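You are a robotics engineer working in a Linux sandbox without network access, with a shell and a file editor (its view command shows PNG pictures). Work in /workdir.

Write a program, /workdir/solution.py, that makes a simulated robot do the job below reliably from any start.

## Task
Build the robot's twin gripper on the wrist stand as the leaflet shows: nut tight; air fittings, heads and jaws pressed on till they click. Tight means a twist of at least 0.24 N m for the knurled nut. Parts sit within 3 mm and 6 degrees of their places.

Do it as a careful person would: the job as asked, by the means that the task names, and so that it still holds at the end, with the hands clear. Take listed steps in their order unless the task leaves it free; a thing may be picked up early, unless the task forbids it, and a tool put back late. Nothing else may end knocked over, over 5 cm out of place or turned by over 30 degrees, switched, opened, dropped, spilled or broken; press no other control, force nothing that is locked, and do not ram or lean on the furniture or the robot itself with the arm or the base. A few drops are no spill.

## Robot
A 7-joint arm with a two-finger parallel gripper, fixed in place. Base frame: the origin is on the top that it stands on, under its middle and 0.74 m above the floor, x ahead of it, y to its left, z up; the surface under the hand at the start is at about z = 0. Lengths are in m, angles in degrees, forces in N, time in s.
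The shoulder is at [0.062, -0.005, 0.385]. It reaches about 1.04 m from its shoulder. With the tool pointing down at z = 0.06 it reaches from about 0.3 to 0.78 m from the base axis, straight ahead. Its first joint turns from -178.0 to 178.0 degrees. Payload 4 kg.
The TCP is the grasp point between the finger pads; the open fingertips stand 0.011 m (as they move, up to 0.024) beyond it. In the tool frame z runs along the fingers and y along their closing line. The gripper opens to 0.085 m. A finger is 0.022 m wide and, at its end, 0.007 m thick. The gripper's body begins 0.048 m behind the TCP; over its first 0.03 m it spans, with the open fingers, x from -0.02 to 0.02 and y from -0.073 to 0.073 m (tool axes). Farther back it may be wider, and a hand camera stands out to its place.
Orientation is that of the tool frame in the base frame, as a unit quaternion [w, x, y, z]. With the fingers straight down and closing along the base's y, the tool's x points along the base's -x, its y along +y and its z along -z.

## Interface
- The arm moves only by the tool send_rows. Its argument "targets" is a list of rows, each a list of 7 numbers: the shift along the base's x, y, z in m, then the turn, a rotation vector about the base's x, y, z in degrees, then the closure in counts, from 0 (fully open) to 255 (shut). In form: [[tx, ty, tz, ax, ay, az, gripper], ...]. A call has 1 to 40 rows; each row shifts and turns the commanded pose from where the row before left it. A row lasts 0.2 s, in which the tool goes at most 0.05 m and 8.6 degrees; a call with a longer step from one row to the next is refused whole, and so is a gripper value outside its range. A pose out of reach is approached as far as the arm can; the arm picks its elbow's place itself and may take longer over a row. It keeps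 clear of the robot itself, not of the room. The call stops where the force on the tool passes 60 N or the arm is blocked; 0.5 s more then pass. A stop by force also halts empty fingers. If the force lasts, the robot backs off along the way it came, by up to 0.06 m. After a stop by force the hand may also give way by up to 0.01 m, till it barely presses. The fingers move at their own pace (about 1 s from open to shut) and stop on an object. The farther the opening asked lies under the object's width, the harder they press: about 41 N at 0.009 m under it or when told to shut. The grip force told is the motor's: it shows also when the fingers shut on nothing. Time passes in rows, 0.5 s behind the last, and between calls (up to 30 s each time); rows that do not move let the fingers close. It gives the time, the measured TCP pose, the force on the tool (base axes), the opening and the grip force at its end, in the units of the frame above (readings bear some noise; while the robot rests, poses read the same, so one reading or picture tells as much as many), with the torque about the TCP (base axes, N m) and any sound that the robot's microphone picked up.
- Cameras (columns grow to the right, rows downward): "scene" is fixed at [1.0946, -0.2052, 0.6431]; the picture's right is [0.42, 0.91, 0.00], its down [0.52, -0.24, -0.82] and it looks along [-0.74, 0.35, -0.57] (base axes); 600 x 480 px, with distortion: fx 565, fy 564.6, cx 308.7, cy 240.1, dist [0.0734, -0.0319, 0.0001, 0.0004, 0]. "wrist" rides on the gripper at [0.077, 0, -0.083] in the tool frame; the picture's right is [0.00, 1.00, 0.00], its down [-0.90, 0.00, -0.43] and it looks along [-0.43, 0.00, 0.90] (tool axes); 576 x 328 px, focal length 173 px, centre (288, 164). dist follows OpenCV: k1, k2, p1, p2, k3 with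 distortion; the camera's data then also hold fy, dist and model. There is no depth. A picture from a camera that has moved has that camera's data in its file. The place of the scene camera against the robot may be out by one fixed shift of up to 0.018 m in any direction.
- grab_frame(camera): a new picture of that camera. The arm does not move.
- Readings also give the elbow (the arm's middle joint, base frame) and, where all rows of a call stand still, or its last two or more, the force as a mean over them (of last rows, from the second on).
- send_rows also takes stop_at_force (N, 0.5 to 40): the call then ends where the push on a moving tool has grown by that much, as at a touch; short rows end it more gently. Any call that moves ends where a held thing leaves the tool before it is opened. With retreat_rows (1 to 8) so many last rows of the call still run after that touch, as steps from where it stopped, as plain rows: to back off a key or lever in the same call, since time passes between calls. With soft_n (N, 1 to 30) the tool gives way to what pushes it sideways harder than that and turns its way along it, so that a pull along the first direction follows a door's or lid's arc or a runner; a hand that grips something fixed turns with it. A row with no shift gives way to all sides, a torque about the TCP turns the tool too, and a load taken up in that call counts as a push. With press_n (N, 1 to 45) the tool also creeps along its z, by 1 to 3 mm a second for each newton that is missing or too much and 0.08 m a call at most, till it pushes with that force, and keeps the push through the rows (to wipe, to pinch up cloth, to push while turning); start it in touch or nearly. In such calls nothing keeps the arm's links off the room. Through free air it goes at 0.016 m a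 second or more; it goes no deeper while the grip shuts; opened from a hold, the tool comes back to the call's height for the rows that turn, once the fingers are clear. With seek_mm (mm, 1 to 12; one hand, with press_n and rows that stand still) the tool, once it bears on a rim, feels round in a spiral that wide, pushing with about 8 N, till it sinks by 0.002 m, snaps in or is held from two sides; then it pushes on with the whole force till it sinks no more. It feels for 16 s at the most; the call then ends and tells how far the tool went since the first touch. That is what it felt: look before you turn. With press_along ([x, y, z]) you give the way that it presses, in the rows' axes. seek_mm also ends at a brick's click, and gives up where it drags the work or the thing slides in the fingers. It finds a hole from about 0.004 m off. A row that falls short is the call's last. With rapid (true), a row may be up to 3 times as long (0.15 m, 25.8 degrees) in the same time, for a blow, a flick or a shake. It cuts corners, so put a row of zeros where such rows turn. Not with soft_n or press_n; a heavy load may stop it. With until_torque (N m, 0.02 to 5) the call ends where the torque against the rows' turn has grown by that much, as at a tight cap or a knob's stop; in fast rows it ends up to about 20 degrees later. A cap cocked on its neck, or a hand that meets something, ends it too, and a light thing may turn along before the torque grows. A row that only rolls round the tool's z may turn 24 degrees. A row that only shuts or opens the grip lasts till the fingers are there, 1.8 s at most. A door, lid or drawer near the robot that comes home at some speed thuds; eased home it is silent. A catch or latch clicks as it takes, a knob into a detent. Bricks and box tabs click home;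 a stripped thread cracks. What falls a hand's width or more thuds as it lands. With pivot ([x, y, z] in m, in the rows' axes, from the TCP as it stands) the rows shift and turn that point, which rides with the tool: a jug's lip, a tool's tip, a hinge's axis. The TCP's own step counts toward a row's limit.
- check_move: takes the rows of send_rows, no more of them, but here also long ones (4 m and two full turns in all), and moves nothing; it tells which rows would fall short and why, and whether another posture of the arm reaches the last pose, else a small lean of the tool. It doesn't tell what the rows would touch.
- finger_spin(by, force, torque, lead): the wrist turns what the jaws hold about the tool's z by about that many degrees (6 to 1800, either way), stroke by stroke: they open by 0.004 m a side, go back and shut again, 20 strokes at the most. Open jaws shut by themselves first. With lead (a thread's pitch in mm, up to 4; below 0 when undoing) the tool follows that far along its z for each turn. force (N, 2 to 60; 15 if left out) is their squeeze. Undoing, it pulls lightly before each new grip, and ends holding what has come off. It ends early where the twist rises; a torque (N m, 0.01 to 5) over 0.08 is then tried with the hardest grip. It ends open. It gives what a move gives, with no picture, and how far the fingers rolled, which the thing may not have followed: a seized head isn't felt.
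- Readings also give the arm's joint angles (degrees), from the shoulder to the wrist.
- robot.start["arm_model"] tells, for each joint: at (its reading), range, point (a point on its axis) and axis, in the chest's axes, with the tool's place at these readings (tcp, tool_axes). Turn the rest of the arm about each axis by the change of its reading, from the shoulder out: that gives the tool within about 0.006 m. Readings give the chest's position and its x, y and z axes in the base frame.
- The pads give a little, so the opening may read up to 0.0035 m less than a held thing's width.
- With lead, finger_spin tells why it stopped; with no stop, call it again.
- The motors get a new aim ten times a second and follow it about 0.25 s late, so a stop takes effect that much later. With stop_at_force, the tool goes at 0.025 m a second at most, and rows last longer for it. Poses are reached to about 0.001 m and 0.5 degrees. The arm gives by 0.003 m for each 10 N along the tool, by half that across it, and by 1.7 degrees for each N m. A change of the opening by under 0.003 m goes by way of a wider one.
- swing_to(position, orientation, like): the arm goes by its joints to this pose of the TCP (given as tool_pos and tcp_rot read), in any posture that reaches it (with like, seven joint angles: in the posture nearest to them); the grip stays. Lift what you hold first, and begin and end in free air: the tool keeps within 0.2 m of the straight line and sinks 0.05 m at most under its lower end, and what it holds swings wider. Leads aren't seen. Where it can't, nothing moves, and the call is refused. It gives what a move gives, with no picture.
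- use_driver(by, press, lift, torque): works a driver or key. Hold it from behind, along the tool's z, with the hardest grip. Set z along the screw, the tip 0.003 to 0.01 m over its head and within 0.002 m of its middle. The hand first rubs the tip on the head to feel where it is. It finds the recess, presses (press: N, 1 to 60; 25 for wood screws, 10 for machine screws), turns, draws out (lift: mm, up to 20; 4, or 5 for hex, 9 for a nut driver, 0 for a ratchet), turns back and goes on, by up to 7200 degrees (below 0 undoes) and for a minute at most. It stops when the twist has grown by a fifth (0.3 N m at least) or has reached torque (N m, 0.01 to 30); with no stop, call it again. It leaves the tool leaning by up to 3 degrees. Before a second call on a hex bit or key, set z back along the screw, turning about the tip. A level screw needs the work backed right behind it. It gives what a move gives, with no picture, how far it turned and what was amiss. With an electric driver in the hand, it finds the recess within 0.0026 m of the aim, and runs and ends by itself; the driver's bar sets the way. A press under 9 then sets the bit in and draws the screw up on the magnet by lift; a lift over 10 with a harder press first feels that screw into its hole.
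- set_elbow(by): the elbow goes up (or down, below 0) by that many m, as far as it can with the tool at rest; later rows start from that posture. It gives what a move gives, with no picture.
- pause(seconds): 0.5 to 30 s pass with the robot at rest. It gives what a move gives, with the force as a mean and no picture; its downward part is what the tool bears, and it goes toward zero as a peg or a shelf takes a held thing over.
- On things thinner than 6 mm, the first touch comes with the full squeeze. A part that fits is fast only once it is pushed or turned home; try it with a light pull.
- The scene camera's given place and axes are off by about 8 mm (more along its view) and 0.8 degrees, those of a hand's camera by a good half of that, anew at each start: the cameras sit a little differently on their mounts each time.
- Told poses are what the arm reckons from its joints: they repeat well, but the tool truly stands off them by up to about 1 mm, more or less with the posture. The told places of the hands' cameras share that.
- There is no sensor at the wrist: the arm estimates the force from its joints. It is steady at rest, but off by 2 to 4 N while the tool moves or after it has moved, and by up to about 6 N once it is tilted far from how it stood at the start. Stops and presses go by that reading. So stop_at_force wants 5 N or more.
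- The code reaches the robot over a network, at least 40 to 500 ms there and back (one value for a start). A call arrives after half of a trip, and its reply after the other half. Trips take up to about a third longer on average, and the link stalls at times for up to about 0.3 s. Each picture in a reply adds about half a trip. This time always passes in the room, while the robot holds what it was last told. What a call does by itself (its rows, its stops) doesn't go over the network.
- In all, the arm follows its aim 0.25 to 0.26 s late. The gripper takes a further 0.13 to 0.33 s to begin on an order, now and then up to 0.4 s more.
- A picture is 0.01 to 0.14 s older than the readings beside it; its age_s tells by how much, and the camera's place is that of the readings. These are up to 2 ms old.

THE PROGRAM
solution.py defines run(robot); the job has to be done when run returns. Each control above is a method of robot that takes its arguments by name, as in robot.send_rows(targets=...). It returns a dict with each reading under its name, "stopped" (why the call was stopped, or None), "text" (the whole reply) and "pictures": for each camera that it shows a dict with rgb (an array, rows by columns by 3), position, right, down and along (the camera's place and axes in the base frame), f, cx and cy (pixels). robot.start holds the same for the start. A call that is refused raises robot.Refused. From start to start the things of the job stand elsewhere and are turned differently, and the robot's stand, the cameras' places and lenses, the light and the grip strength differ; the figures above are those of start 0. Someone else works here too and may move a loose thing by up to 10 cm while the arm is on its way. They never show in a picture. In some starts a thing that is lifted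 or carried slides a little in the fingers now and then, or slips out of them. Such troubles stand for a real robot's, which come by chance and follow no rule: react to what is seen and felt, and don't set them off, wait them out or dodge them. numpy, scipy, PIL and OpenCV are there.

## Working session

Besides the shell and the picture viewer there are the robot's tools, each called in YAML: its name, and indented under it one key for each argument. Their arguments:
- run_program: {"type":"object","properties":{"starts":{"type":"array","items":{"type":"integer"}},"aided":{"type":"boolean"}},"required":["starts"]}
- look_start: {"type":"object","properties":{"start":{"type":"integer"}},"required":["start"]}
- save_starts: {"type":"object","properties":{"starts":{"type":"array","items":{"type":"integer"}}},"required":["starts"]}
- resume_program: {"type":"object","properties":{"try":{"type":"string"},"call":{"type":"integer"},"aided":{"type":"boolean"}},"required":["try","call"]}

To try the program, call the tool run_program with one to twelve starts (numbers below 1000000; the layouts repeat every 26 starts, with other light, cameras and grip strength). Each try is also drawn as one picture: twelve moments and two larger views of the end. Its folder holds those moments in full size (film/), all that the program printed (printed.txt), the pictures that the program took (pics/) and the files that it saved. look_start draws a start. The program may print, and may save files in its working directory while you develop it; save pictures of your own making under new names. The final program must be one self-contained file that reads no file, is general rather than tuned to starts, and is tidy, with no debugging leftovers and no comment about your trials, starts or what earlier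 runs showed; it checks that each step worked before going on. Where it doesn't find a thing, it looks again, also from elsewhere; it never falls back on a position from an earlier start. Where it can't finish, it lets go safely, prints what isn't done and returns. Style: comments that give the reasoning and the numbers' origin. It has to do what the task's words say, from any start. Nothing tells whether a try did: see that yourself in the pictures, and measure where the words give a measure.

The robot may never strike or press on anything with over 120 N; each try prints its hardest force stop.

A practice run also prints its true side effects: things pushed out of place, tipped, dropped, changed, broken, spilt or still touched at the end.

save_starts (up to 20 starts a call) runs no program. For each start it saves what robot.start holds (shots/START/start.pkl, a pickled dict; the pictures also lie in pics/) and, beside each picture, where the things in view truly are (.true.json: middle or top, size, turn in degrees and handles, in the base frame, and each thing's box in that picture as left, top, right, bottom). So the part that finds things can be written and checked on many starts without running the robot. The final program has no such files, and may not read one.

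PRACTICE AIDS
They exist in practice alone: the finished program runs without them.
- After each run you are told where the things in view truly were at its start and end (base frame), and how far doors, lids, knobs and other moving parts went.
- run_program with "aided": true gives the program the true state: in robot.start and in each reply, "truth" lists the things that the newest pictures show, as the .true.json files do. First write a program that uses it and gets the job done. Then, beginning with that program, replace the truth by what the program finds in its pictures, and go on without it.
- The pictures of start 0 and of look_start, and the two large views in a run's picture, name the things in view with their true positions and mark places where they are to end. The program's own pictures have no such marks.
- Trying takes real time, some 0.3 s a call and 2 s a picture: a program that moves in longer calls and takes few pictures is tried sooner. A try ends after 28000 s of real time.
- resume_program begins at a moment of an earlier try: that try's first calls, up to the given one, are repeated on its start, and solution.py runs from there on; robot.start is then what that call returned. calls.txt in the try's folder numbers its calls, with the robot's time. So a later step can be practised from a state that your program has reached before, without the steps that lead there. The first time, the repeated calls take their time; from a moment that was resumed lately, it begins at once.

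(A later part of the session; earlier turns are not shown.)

View /workdir/v/a.png

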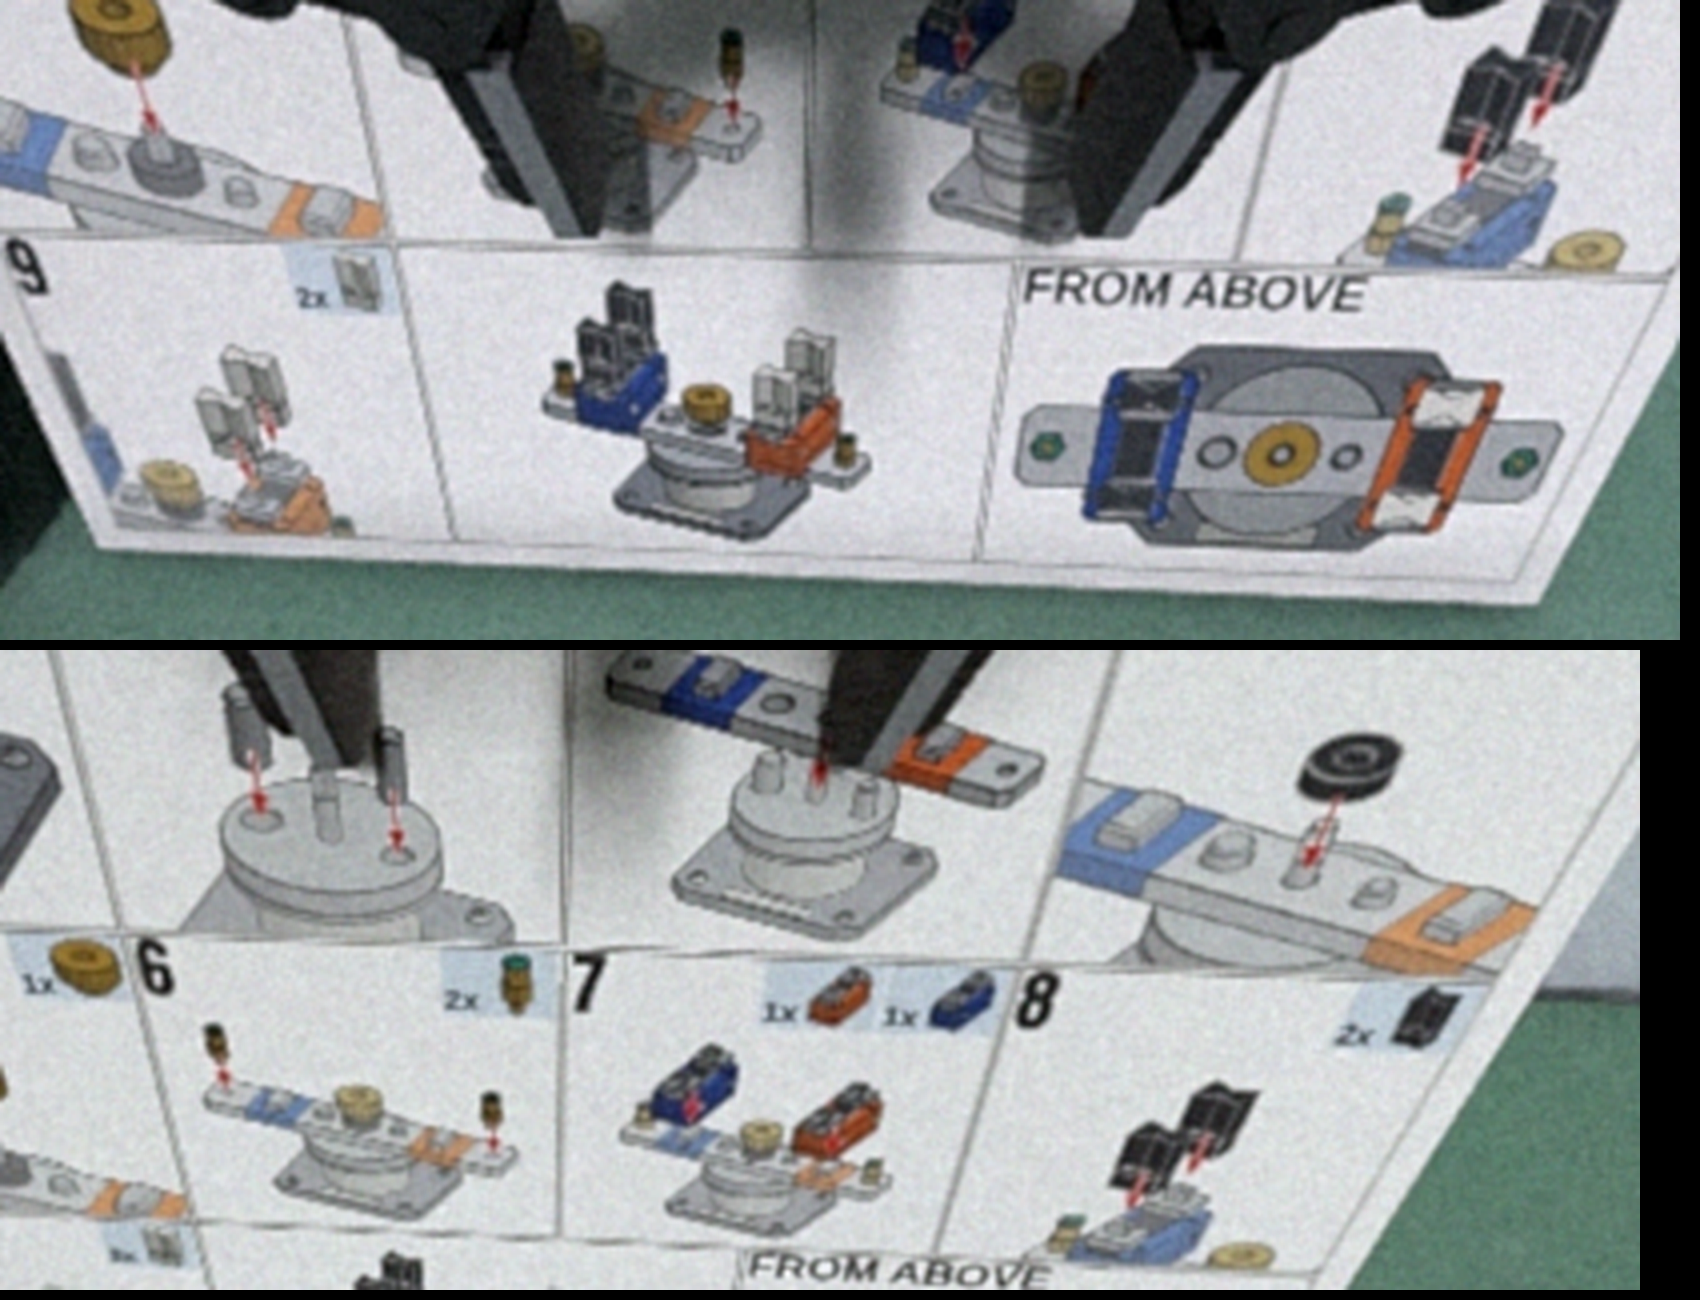

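```bash
cd /workdir
python3 -c "
from PIL import Image
ims=[Image.open(f'shots/{i}/pics/000_wrist.png').resize((432,246)) for i in range(24)]
W=Image.new('RGB',(432*4,246*6))
for j in range(24):
    W.paste(ims[j],(j%4*432,j//4*246))
W.save(f'v/a.png')
"
```

```text
(no output)
```

View /workdir/v/a.png

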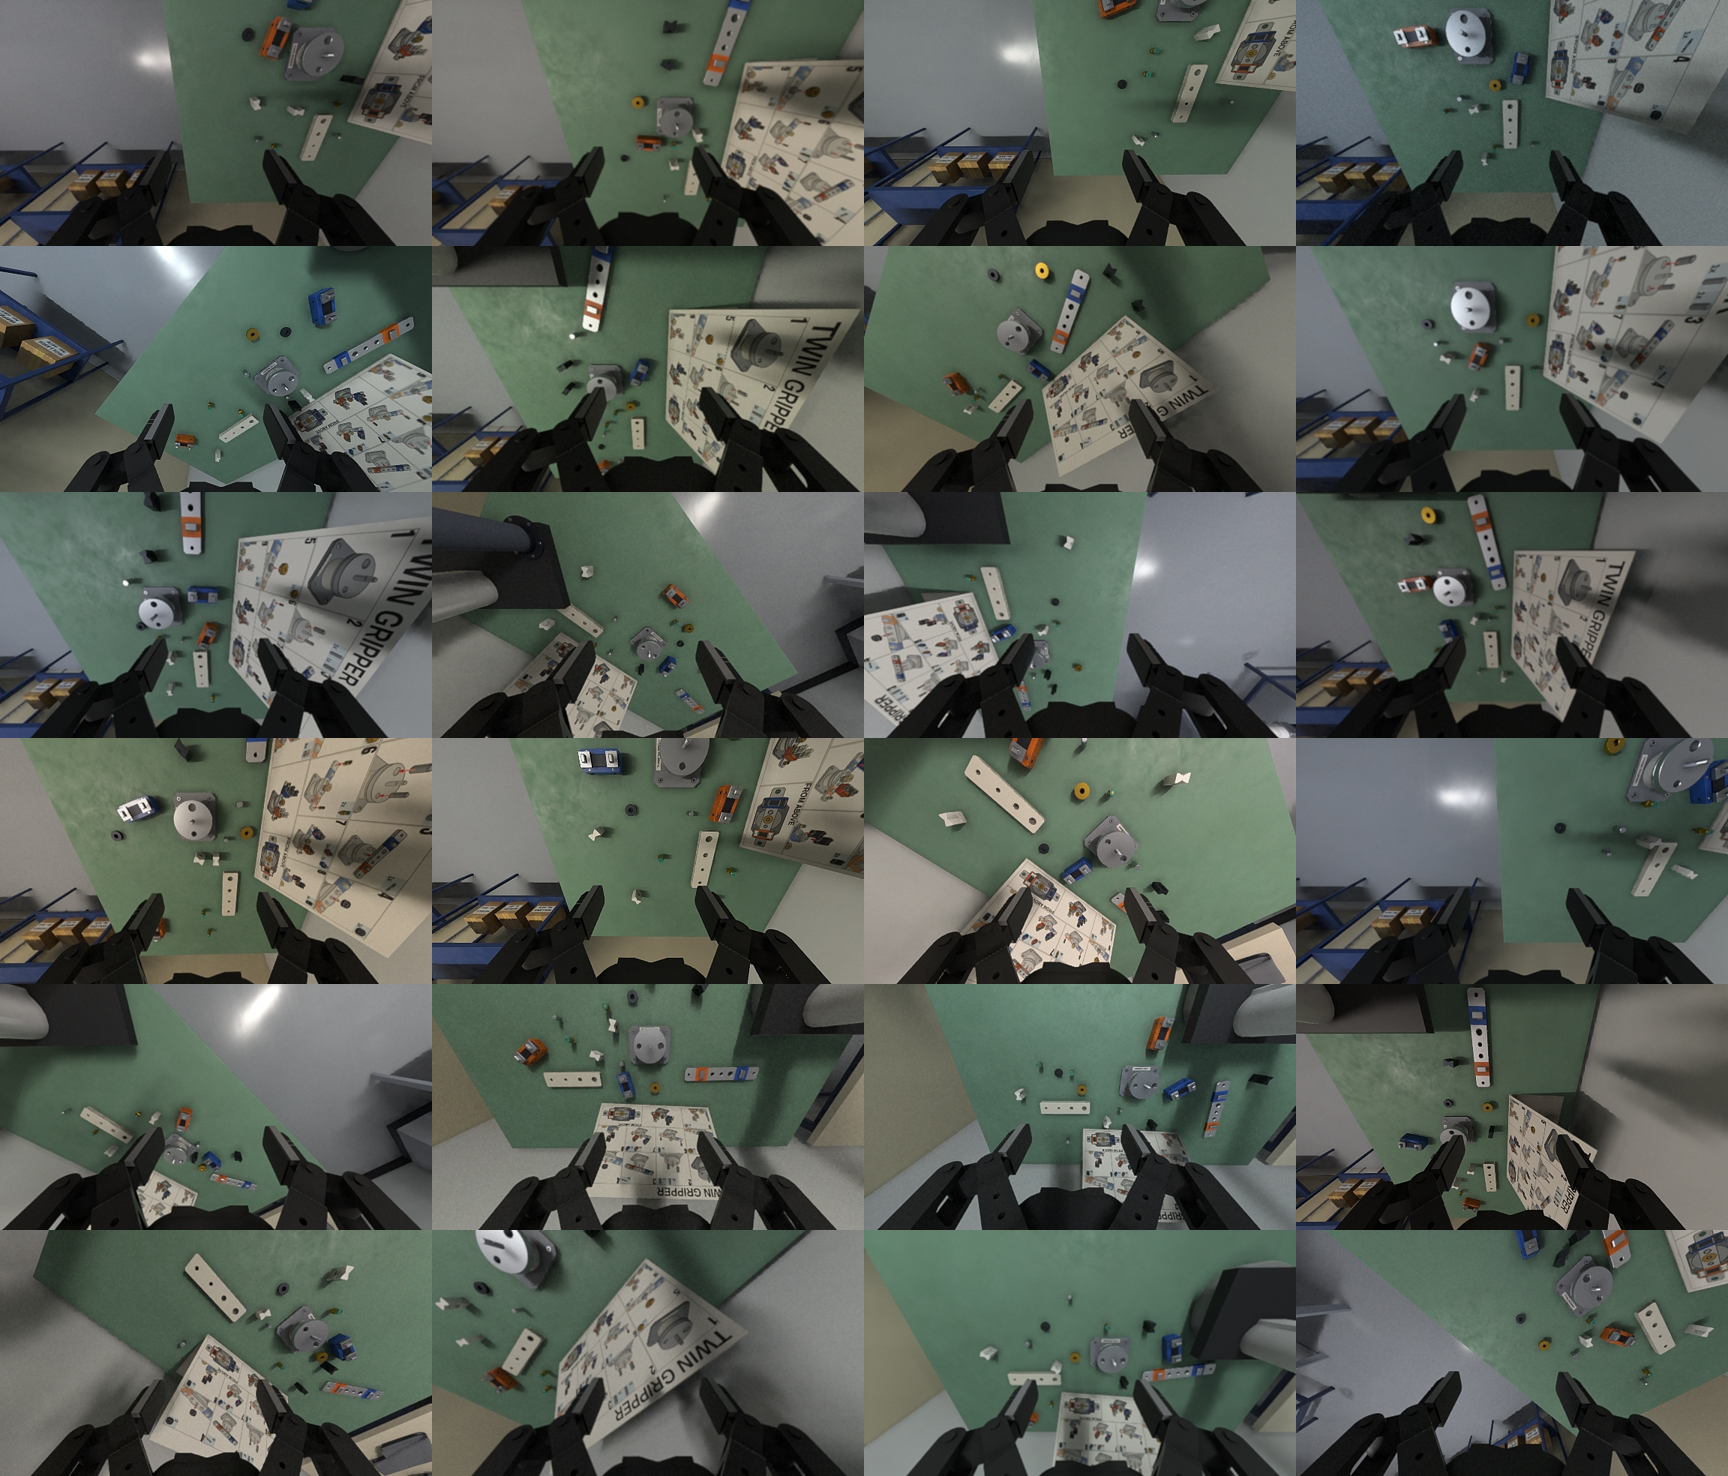

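```bash
cd /workdir; python3 -c "
import pickle,numpy as np
from scipy.spatial.transform import Rotation as Rot
np.set_printoptions(precision=4,suppress=True,linewidth=200)
for i in range(0,40,2):
    d=pickle.load(open(f'shots/{i}/start.pkl','rb'))
    q=d['tcp_rot'];R=Rot.from_quat([*q[1:],q[0]]).as_matrix();w=d['pictures']['wrist']
    Rc=R.T@np.array([w['right'],w['down'],w['along']]).T
    print(i,R.T@(w['position']-np.array(d['tool_pos'])),Rot.from_matrix(Rc).as_euler('zxy',degrees=True).round(1),w['f'],w['cx'],w['cy'],w.get('dist'),w['rgb'].shape,d['arm_model']['point'][0],d['width'])
"
mkdir -p src; cat > src/xlib.py <<'EOF'
import numpy as np, pickle
from scipy.spatial.transform import Rotation as Rot
def qR(q): return Rot.from_quat([q[1],q[2],q[3],q[0]]).as_matrix()
def Rq(R):
    q=Rot.from_matrix(R).as_quat(); return [float(q[3]),float(q[0]),float(q[1]),float(q[2])]
def Rz(a):
    a=np.radians(a); return np.array([[np.cos(a),-np.sin(a),0],[np.sin(a),np.cos(a),0],[0,0,1]])
def Ry(a):
    a=np.radians(a); return np.array([[np.cos(a),0,np.sin(a)],[0,1,0],[-np.sin(a),0,np.cos(a)]])
def down(yaw,tilt=0):
    # yaw: direction of the tool's x (camera side) in base; tilt>0 leans the hand towards the camera side
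    return Rz(yaw)@Ry(tilt)@np.diag([1.,-1,-1])
class A:
    def __init__(s,robot):
        s.r=robot; s.upd(robot.start); s.g=0; s.log=[]
        w=robot.start['pictures'].get('wrist') if 'pictures' in robot.start else None
        if w is None: w=robot.grab_frame(camera='wrist')['pictures']['wrist']
        s.cp=s.R.T@(w['position']-s.p); s.cR=s.R.T@np.array([w['right'],w['down'],w['along']]).T
        s.cmdp=s.p.copy(); s.cmdR=s.R.copy()
    def upd(s,d):
        s.p=np.array(d['tool_pos']); s.R=qR(d['tcp_rot']); s.d=d; return d
    def rows(s,p,R,step=0.04,astep=8):
        dp=np.array(p)-s.p; rv=Rot.from_matrix(R@s.R.T).as_rotvec(degrees=True)
        n=int(max(1,np.ceil(np.linalg.norm(dp)/step),np.ceil(np.linalg.norm(rv)/astep)))
        return [[*map(float,dp/n),*map(float,rv/n),s.g]]*n
    def go(s,p,R=None,step=0.04,astep=8,**k):
        if R is None: R=s.R
        rows=s.rows(p,R,step,astep)
        while rows:
            d=s.upd(s.r.send_rows(targets=rows[:40],**k)); rows=rows[40:]
            if d['stopped']: break
        return d
    def grip(s,g,n=1):
        s.g=g; return s.upd(s.r.send_rows(targets=[[0,0,0,0,0,0,g]]*n))
    def swing(s,p,R,**k):
        return s.upd(s.r.swing_to(position=[float(x) for x in p],orientation=Rq(R),**k))
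    def pic(s,tag,cam='wrist'):
        f=s.r.grab_frame(camera=cam); w=f['pictures'][cam]
        s.log.append(dict(tag=tag,cam=cam,pic=w,p=s.p,R=s.R,q=s.d.get('joint angles'),width=s.d['width'],truth=f.get('truth')))
        return w
    def save(s,n='log.pkl'): pickle.dump(s.log,open(n,'wb'))
EOF
cat > src/x1.py <<'EOF'
def run(robot):
    a=A(robot)
    T={}
    for t in robot.start['truth']: T.setdefault(t['name'],[]).append(t)
    def view(tag,c,yaw,tilt,dist,back=0.025):
        R=down(yaw,tilt)
        # target on the ray between the optical axis and the image's upper part
        ray=R@a.cR@np.array([0,-0.15,1.]); ray/=np.linalg.norm(ray)
        p=np.array(c)-ray*dist-R@a.cp
        p[2]=max(p[2],0.075)
        hi=max(p[2],a.p[2],0.16)
        try:
            if np.linalg.norm(p-a.p)>0.1 or np.linalg.norm(Rot.from_matrix(R@a.R.T).as_rotvec())>0.5:
                a.go([a.p[0],a.p[1],0.24]); a.swing([p[0],p[1],0.24],R)
            d=a.go(p,R); print(tag,yaw,tilt,np.round(p,3),d['tool_pos'],d['stopped']); a.pic(tag)
        except robot.Refused as e: print(tag,'refused',e)
    st=[0.37,0.22,0.06]
    a.go([0.42,0.15,0.3],down(180)); a.pic('top')
    for n in ['blue gripper head','thick washer','knurled nut','thin dowel','air fitting','white vee jaw','black vee jaw']:
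        t=T[n][0]
        if n=='white vee jaw': t=T[n][1]
        c=t['centre']
        for yaw,tilt,dist in [(180,-25,0.13),(180,0,0.14),(180,30,0.15),(-90,0,0.14),(-90,30,0.15)]:
            view(n,c,yaw,tilt,dist)
    a.save()
EOF
cat src/xlib.py src/x1.py > solution.py; grep -o '"name": "[^"]*", "centre": [^]]*]' shots/13/pics/000_scene.true.json
```

```text
0 [ 0.0779  0.0003 -0.0844] [ 90.    0.  -25.5] 172.9 288.0 164.0 None (328, 576, 3) [0.06, 0.0, -0.1283] 0.0851
2 [ 0.0757  0.     -0.0841] [ 90.    0.  -25.5] 172.9 288.0 164.0 None (328, 576, 3) [0.06, 0.0, -0.1283] 0.0853
4 [ 0.076   0.0004 -0.0841] [ 90.    0.1 -25.5] 172.9 288.0 164.0 None (328, 576, 3) [0.06, 0.0, -0.1283] 0.0852
6 [ 0.0778 -0.0001 -0.0839] [ 89.9   0.  -25.5] 172.9 288.0 164.0 None (328, 576, 3) [0.06, 0.0, -0.1283] 0.0853
8 [ 0.078  -0.     -0.0843] [ 89.9  -0.  -25.4] 172.9 288.0 164.0 None (328, 576, 3) [0.06, 0.0, -0.1283] 0.0851
10 [ 0.0777 -0.0005 -0.0838] [ 90.    0.  -25.5] 172.9 288.0 164.0 None (328, 576, 3) [0.06, 0.0, -0.1283] 0.0853
12 [ 0.0778  0.001  -0.0844] [ 90.1   0.  -25.6] 172.9 288.0 164.0 None (328, 576, 3) [0.06, 0.0, -0.1283] 0.0851
14 [ 0.077   0.0008 -0.0838] [ 90.1   0.  -25.5] 172.9 288.0 164.0 None (328, 576, 3) [0.06, 0.0, -0.1283] 0.0852
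16 [ 0.0762  0.0009 -0.0838] [ 90.   -0.1 -25.5] 172.9 288.0 164.0 None (328, 576, 3) [0.06, 0.0, -0.1283] 0.0851
18 [ 0.0782  0.0002 -0.0836] [ 90.    0.  -25.5] 172.9 288.0 164.0 None (328, 576, 3) [0.06, 0.0, -0.1283] 0.0853
20 [ 0.0758 -0.0011 -0.0843] [ 90.   -0.1 -25.5] 172.9 288.0 164.0 None (328, 576, 3) [0.06, 0.0, -0.1283] 0.0851
22 [ 0.0776 -0.0007 -0.0841] [ 89.9  -0.  -25.5] 172.9 288.0 164.0 None (328, 576, 3) [0.06, 0.0, -0.1283] 0.0851
24 [ 0.0768 -0.0015 -0.0844] [ 89.9  -0.1 -25.5] 172.9 288.0 164.0 None (328, 576, 3) [0.06, 0.0, -0.1283] 0.0852
26 [ 0.0774  0.0013 -0.0842] [ 89.9   0.1 -25.5] 172.9 288.0 164.0 None (328, 576, 3) [0.06, 0.0, -0.1283] 0.0853
28 [ 0.0758 -0.0005 -0.0842] [ 90.    0.  -25.6] 172.9 288.0 164.0 None (328, 576, 3) [0.06, 0.0, -0.1283] 0.0852
30 [ 0.0769 -0.0008 -0.0839] [ 90.   -0.  -25.5] 172.9 288.0 164.0 None (328, 576, 3) [0.06, 0.0, -0.1283] 0.0852
32 [ 0.0763  0.0008 -0.0839] [ 90.1  -0.1 -25.4] 172.9 288.0 164.0 None (328, 576, 3) [0.06, 0.0, -0.1283] 0.0853
34 [ 0.0777  0.0005 -0.084 ] [ 89.9   0.  -25.5] 172.9 288.0 164.0 None (328, 576, 3) [0.06, 0.0, -0.1283] 0.0851
36 [ 0.0778  0.0004 -0.084 ] [ 90.   -0.  -25.6] 172.9 288.0 164.0 None (328, 576, 3) [0.06, 0.0, -0.1283] 0.0852
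38 [ 0.0764  0.0006 -0.0839] [ 89.9   0.  -25.6] 172.9 288.0 164.0 None (328, 576, 3) [0.06, 0.0, -0.1283] 0.0853
"name": "thick dowel", "centre": [0.764, 0.425, 0.016]
"name": "thin dowel", "centre": [0.476, 0.285, 0.016]
"name": "carrier bar", "centre": [0.04, 0.377, 0.011]
"name": "thick washer", "centre": [0.468, 0.129, 0.005]
"name": "knurled nut", "centre": [0.305, 0.354, 0.011]
"name": "air fitting", "centre": [0.603, 0.213, 0.019]
"name": "air fitting", "centre": [0.65, 0.439, 0.019]
"name": "blue gripper head", "centre": [0.366, 0.071, 0.028]
"name": "black vee jaw", "centre": [0.133, 0.19, 0.022]
"name": "black vee jaw", "centre": [0.165, 0.393, 0.022]
"name": "orange gripper head", "centre": [0.455, 0.371, 0.028]
"name": "white vee jaw", "centre": [0.749, 0.136, 0.022]
"name": "white vee jaw", "centre": [0.527, 0.034, 0.022]
"name": "dowel holder", "centre": [0.62, 0.35, 0.008]
"name": "leaflet", "centre": [0.358, 0.542, 0.133]
```

run_program:
  starts: [13]
  aided: true

```text
start 13: the program ran to its end; ended at 267 s after 122 calls; force stops 0; side effects: none; picture: runs/005_start13/film.png
truly, at the start (base frame, m): thick dowel middle [0.764, 0.425, 0.016], turned 141.0 degrees; thin dowel middle [0.476, 0.285, 0.016], turned 13.0 degrees; carrier bar middle [0.04, 0.377, 0.011], turned -77.0 degrees; thick washer middle [0.468, 0.129, 0.005], turned -7.0 degrees; knurled nut middle [0.305, 0.354, 0.011], turned 165.0 degrees; air fitting middle [0.603, 0.213, 0.019], turned -56.0 degrees; air fitting middle [0.65, 0.439, 0.019], turned -3.0 degrees; blue gripper head middle [0.366, 0.071, 0.028], turned -179.0 degrees; black vee jaw middle [0.133, 0.19, 0.022], turned 31.0 degrees; black vee jaw middle [0.165, 0.393, 0.022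], turned 140.0 degrees; orange gripper head middle [0.455, 0.371, 0.028], turned 82.0 degrees; white vee jaw middle [0.749, 0.136, 0.022], turned -136.0 degrees; white vee jaw middle [0.527, 0.034, 0.022], turned -49.0 degrees; dowel holder middle [0.62, 0.35, 0.008], turned 0.0 degrees; leaflet middle [0.358, 0.542, 0.133], turned 2.0 degrees
truly, at the end (base frame, m): thick dowel middle [0.764, 0.425, 0.016], turned 141.0 degrees; thin dowel middle [0.476, 0.285, 0.016], turned 13.0 degrees; carrier bar middle [0.04, 0.377, 0.011], turned -77.0 degrees; thick washer middle [0.468, 0.129, 0.005], turned -7.0 degrees; knurled nut middle [0.305, 0.354, 0.011], turned 165.0 degrees; air fitting middle [0.603, 0.213, 0.019], turned -56.0 degrees; air fitting middle [0.65, 0.439, 0.019], turned -3.0 degrees; blue gripper head middle [0.366, 0.071, 0.028], turned -179.0 degrees; black vee jaw middle [0.133, 0.19, 0.022], turned 31.0 degrees; black vee jaw middle [0.165, 0.393, 0.022], turned 140.0 degrees; orange gripper head middle [0.455, 0.371, 0.028], turned 82.0 degrees; white vee jaw middle [0.749, 0.136, 0.022], turned -136.0 degrees; white vee jaw middle [0.527, 0.034, 0.022], turned -49.0 degrees; leaflet middle [0.358, 0.542, 0.133], turned 2.0 degrees
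blue gripper head 180 -25 [0.417 0.071 0.075] [0.417, 0.0707, 0.0746] None
blue gripper head 180 0 [0.401 0.071 0.078] [0.401, 0.0712, 0.0777] None
blue gripper head refused it found no way there; nothing moved
blue gripper head -90 0 [0.366 0.106 0.078] [0.3655, 0.1056, 0.0775] None
blue gripper head -90 30 [0.366 0.069 0.095] [0.3654, 0.0695, 0.0954] None
thick washer 180 -25 [0.519 0.129 0.075] [0.5185, 0.1299, 0.0743] None
thick washer 180 0 [0.503 0.129 0.075] [0.5036, 0.1289, 0.0763] None
thick washer 180 30 [0.466 0.129 0.075] [0.4656, 0.1299, 0.0744] None
thick washer -90 0 [0.468 0.164 0.075] [0.4675, 0.1641, 0.0744] None
thick washer -90 30 [0.468 0.127 0.075] [0.4666, 0.1269, 0.0749] None
knurled nut 180 -25 [0.356 0.354 0.075] [0.3566, 0.3542, 0.0747] None
knurled nut 180 0 [0.34  0.354 0.075] [0.3409, 0.3541, 0.0755] None
knurled nut 180 30 [0.303 0.354 0.078] [0.3033, 0.3544, 0.0781] None
knurled nut -90 0 [0.305 0.389 0.075] [0.3047, 0.3882, 0.0744] None
knurled nut -90 30 [0.305 0.352 0.078] [0.3053, 0.3529, 0.0783] None
thin dowel 180 -25 [0.527 0.285 0.075] [0.5272, 0.2852, 0.0754] None
thin dowel 180 0 [0.511 0.285 0.075] [0.511, 0.285, 0.0755] None
thin dowel 180 30 [0.474 0.285 0.083] [0.4741, 0.2853, 0.0832] None
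thin dowel -90 0 [0.476 0.32  0.075] [0.4758, 0.3194, 0.0746] None
thin dowel -90 30 [0.476 0.283 0.083] [0.4759, 0.2829, 0.0827] None
air fitting refused it found no way there; nothing moved
air fitting 180 0 [0.638 0.213 0.075] [0.6374, 0.2136, 0.0749] None
air fitting 180 30 [0.601 0.213 0.086] [0.601, 0.2135, 0.0851] None
air fitting -90 0 [0.603 0.248 0.075] [0.6034, 0.2482, 0.0746] None
air fitting -90 30 [0.603 0.211 0.086] [0.6025, 0.2109, 0.0857] None
white vee jaw 180 -25 [0.578 0.034 0.075] [0.5782, 0.0342, 0.0755] None
white vee jaw 180 0 [0.562 0.034 0.075] [0.5616, 0.0337, 0.0745] None
white vee jaw 180 30 [0.525 0.034 0.089] [0.5265, 0.0336, 0.0895] None
white vee jaw -90 0 [0.527 0.069 0.075] [0.5271, 0.0691, 0.0756] None
white vee jaw -90 30 [0.527 0.032 0.089] [0.527, 0.0327, 0.0889] None
black vee jaw 180 -25 [0.184 0.19  0.075] [0.1853, 0.1897, 0.0753] None
black vee jaw 180 0 [0.168 0.19  0.075] [0.1724, 0.1909, 0.0755] None
black vee jaw refused it found no way there; nothing moved
black vee jaw -90 0 [0.133 0.225 0.075] [0.1321, 0.2249, 0.1154] None
black vee jaw refused it found no way there; nothing moved
```

```bash
cd /workdir; ls runs/005_start13; cat > tools.py <<'EOF'
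import numpy as np, pickle, cv2
from PIL import Image, ImageDraw
np.set_printoptions(precision=4,suppress=True,linewidth=200)
def proj(w,P):
    X=(np.atleast_2d(P)-w['position'])@np.array([w['right'],w['down'],w['along']]).T
    return np.c_[w['f']*X[:,0]/X[:,2]+w['cx'],w['f']*X[:,1]/X[:,2]+w['cy']]
def crop(rgb,uv,half,s,gain=None):
    im=Image.fromarray(rgb).crop((int(uv[0])-half,int(uv[1])-half,int(uv[0])+half,int(uv[1])+half)).resize((2*half*s,2*half*s),Image.BICUBIC)
    if gain: im=Image.fromarray(np.clip((np.asarray(im)/255.)**gain*255,0,255).astype(np.uint8))
    return im
def sheet(ims,cols,out,labels=None):
    ims=[Image.fromarray(i) if isinstance(i,np.ndarray) else i for i in ims]
    w=max(i.width for i in ims);h=max(i.height for i in ims)
    W=Image.new('RGB',(w*cols,h*((len(ims)+cols-1)//cols)))
    for j,im in enumerate(ims):
        W.paste(im,(j%cols*w,j//cols*h))
        if labels: ImageDraw.Draw(W).text((j%cols*w+3,j//cols*h+2),str(labels[j]),fill=(255,255,0))
    W.save(out)
EOF
python3 -c "
from tools import *
L=pickle.load(open('runs/005_start13/log.pkl','rb'))
ims=[];ims2=[]
for l in L[1:]:
    w=l['pic']
    if len(ims)%4==0: print(l['R'].T@(w['position']-l['p']), w['age_s'])
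    c=min([t for t in l['truth'] if t['name']==l['tag']],key=lambda t:np.linalg.norm(np.array(t['centre'])-l['p']))['centre']
    uv=proj(w,c)[0]
    if 'head' in l['tag']: ims2.append(crop(w['rgb'],uv,100,4,0.7))
    else: ims.append(crop(w['rgb'],uv,42,4,0.7))
sheet(ims,5,'v/a.png');sheet(ims2,2,'v/b.png')
"
```

```text
calls.txt
film
film.png
log.pkl
pics
printed.txt
solution.py
[ 0.076   0.0001 -0.0849] 0.109
[ 0.0755 -0.0006 -0.0845] 0.089
[ 0.0772 -0.0007 -0.0841] 0.093
[ 0.0762 -0.0011 -0.0842] 0.092
[ 0.0761 -0.0002 -0.0852] 0.106
[ 0.0761 -0.001  -0.0846] 0.093
[ 0.0775 -0.0011 -0.0844] 0.118
[ 0.0755 -0.0001 -0.0835] 0.109
[ 0.0754 -0.0004 -0.0836] 0.085
[ 0.0752  0.0002 -0.0848] 0.103
[ 0.0767 -0.0004 -0.0844] 0.106
```

View /workdir/v/a.png

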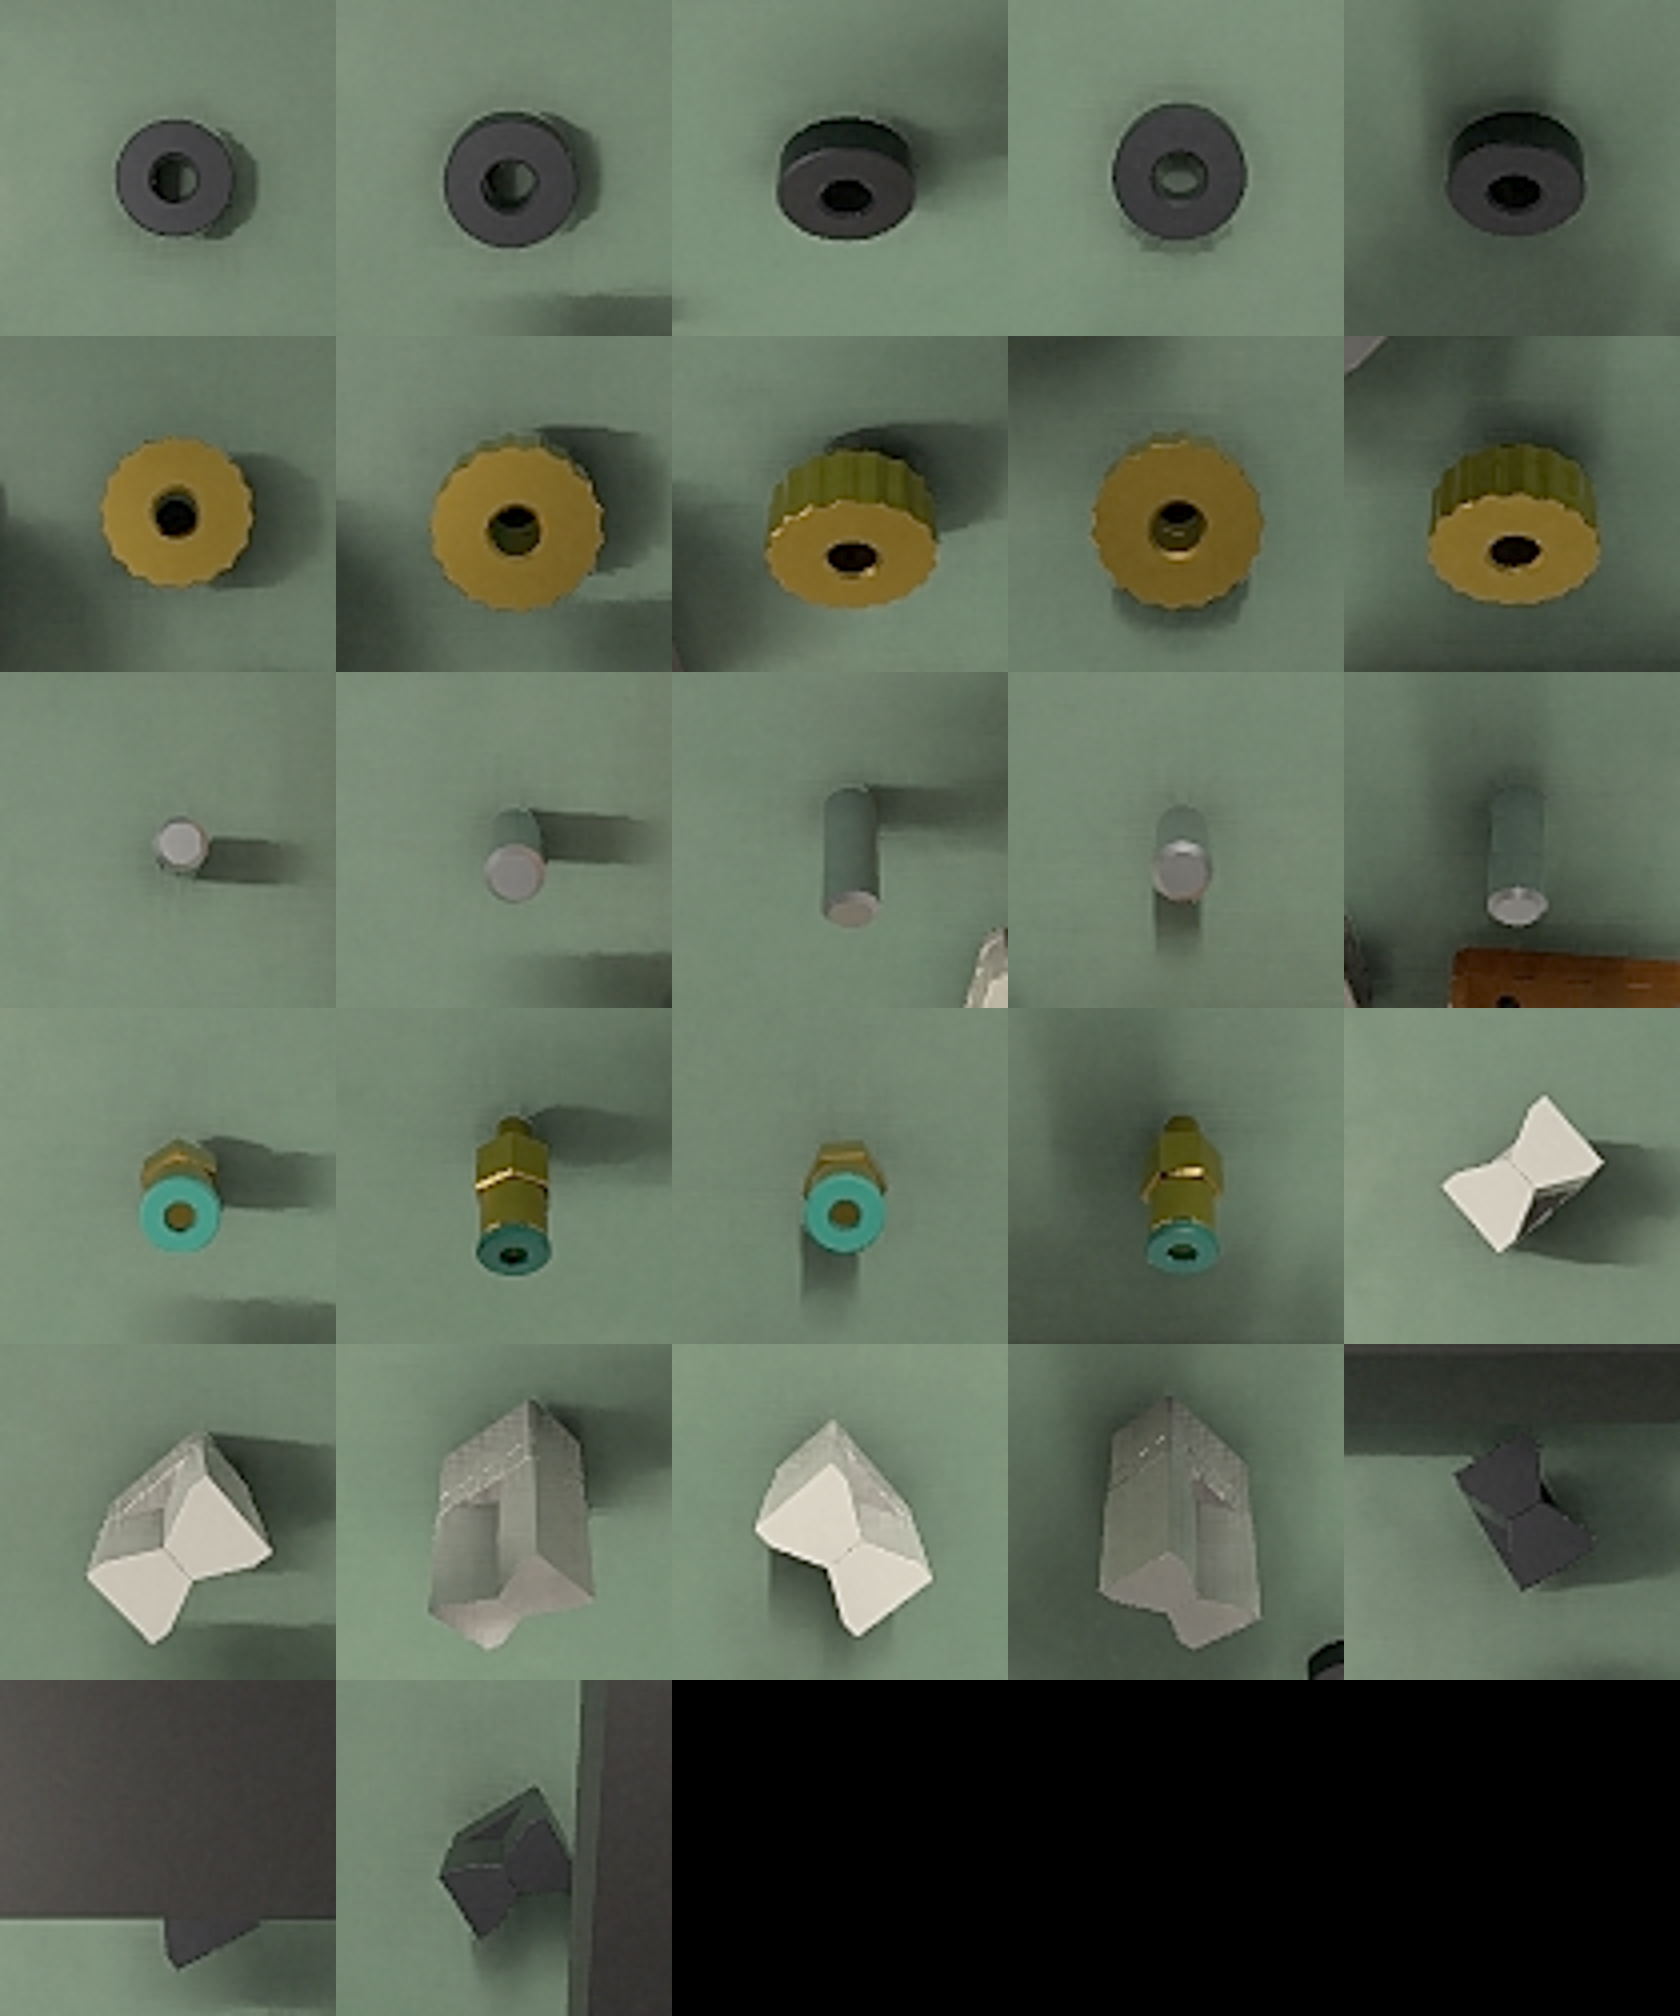

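View /workdir/v/b.png

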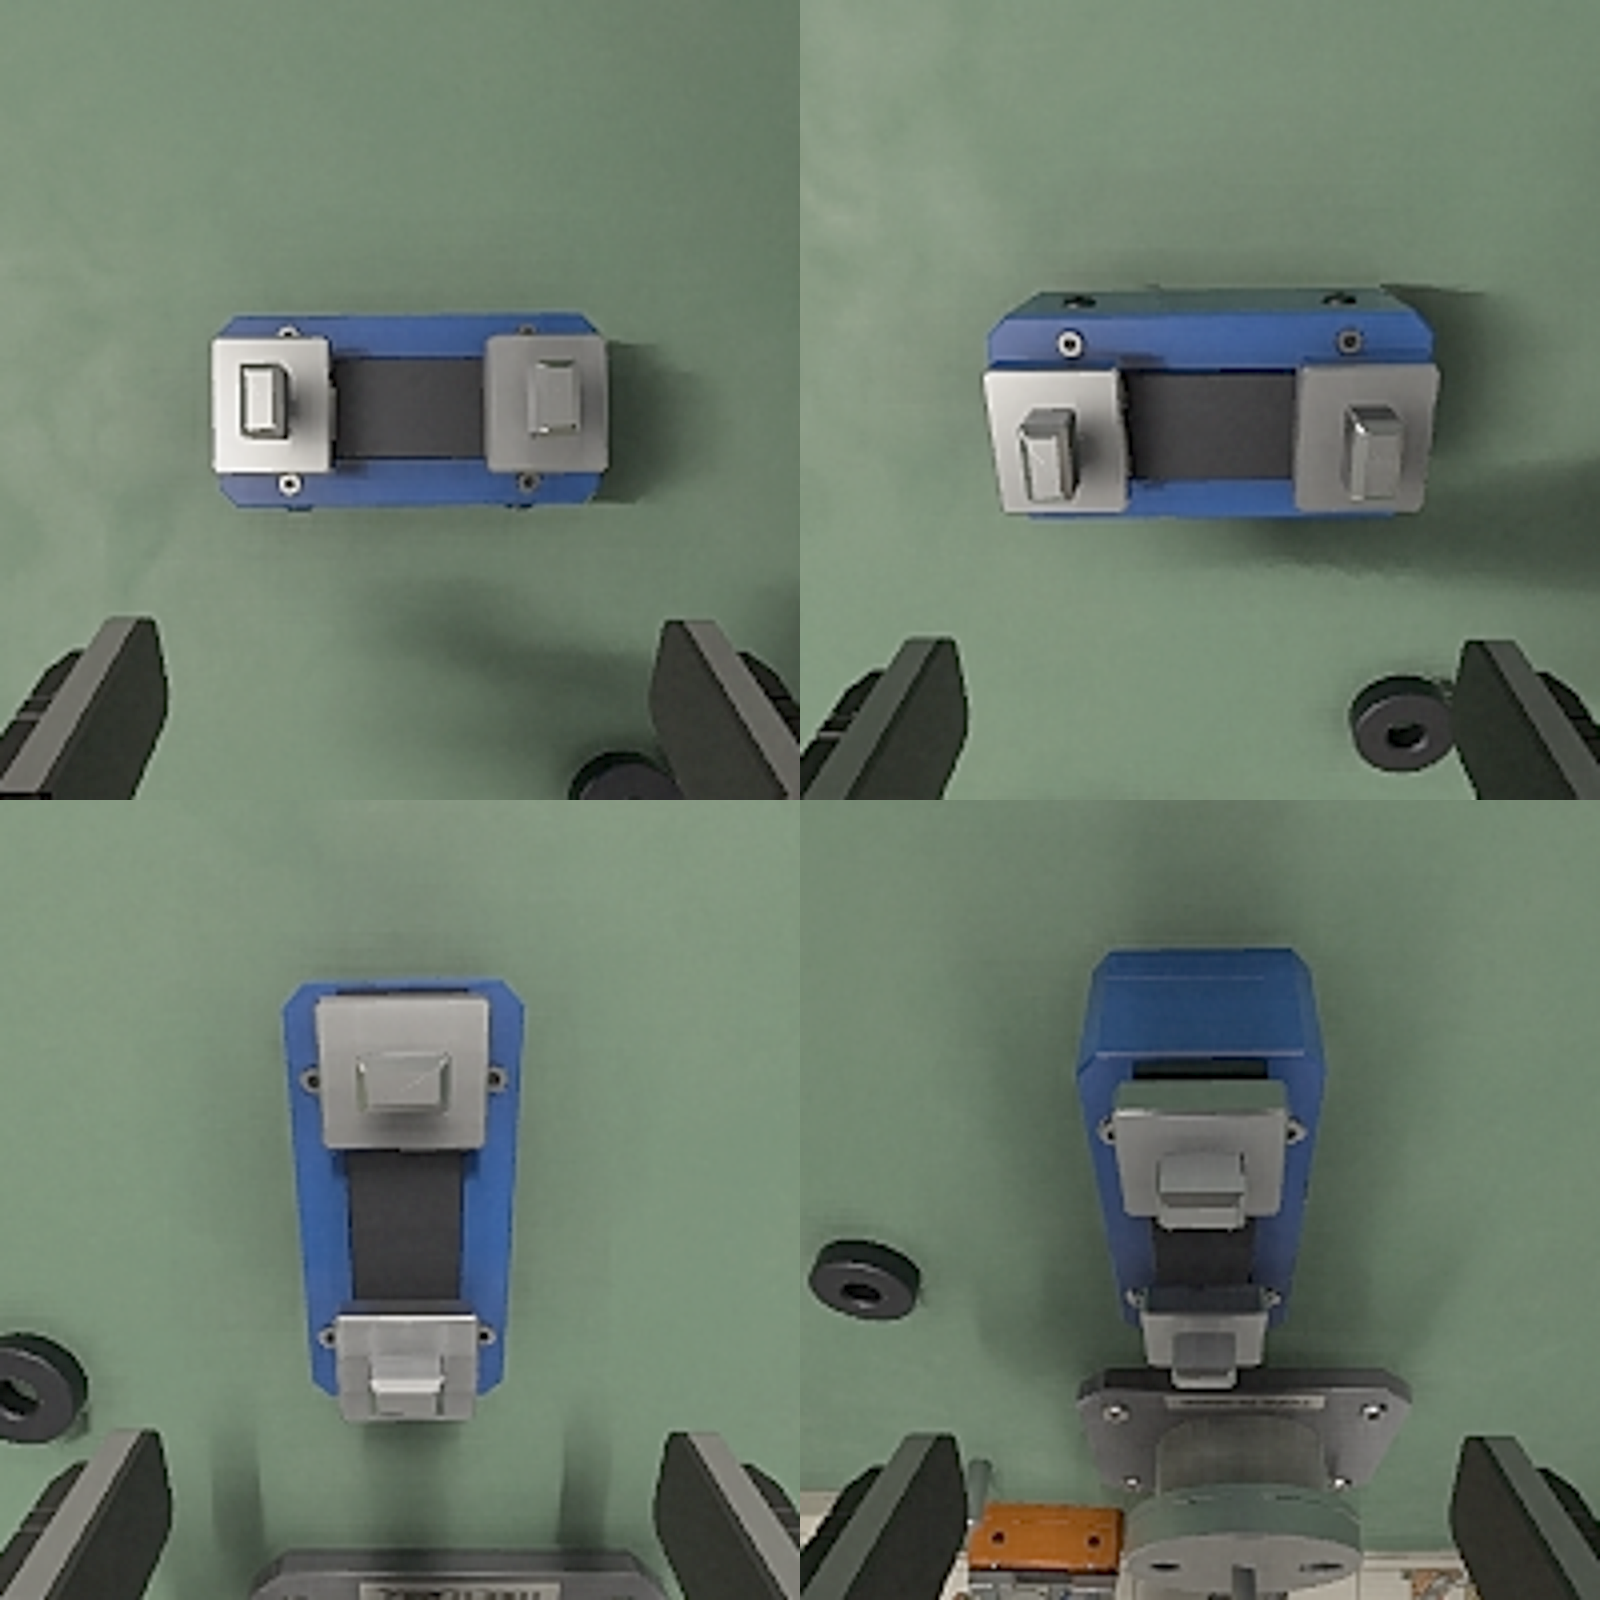

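```bash
cd /workdir; cat > src/x1.py <<'EOF'
def run(robot):
    a=A(robot)
    def view(tag,c,yaw,tilt,dist,zmin=0.075,v=-0.15):
        R=down(yaw,tilt)
        ray=R@a.cR@np.array([0,v,1.]); ray/=np.linalg.norm(ray)
        p=np.array(c)-ray*dist-R@a.cp
        p[2]=max(p[2],zmin)
        try:
            if np.linalg.norm(p-a.p)>0.1 or np.linalg.norm(Rot.from_matrix(R@a.R.T).as_rotvec())>0.8:
                a.go([a.p[0],a.p[1],max(0.24,a.p[2])]); a.swing([p[0],p[1],max(p[2],0.24)],R)
            d=a.go(p,R); p1=a.p; a.upd(robot.pause(seconds=0.5)); p2=a.p
            w=a.pic(tag); a.upd(robot.pause(seconds=0.5))
            print(tag,yaw,tilt,np.round(p,4),p1,p2,a.p,np.round(a.R.T@(w['position']-a.p),4),Rot.from_matrix(a.R.T@np.array([w['right'],w['down'],w['along']]).T).as_euler('zxy',degrees=True).round(2),d['stopped'])
        except robot.Refused as e: print(tag,'refused',e)
    st=[0.37,0.25,0.06]
    for yaw,tilt,dist in [(180,0,0.25),(180,-15,0.15),(180,0,0.15),(225,0,0.15),(-90,0,0.15),(-90,25,0.17),(-90,50,0.17),(-45,0,0.15),(0,0,0.15),(0,30,0.17),(90,0,0.15),(135,0,0.15)]:
        view('stand',st,yaw,tilt,dist,0.13)
    bar=[0.04,0.377,0.011]
    for yaw,tilt,dist in [(13,0,0.2),(13,-15,0.13),(13,20,0.13),(13,40,0.13),(-77,0,0.13),(103,0,0.13),(193,0,0.13)]:
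        view('bar',bar,yaw,tilt,dist,0.06)
    for c,yaw,tilt in [([0.2,0.2,0.1],45,10),([0.2,0.0,0.1],0,10),([0.2,-0.2,0.1],-45,10),([0.0,0.3,0.1],90,10),([0.3,0.1,0.1],20,45)]:
        view('plate',c,yaw,tilt,0.3)
    a.save()
EOF
cat src/xlib.py src/x1.py > solution.py
```

```text
(no output)
```

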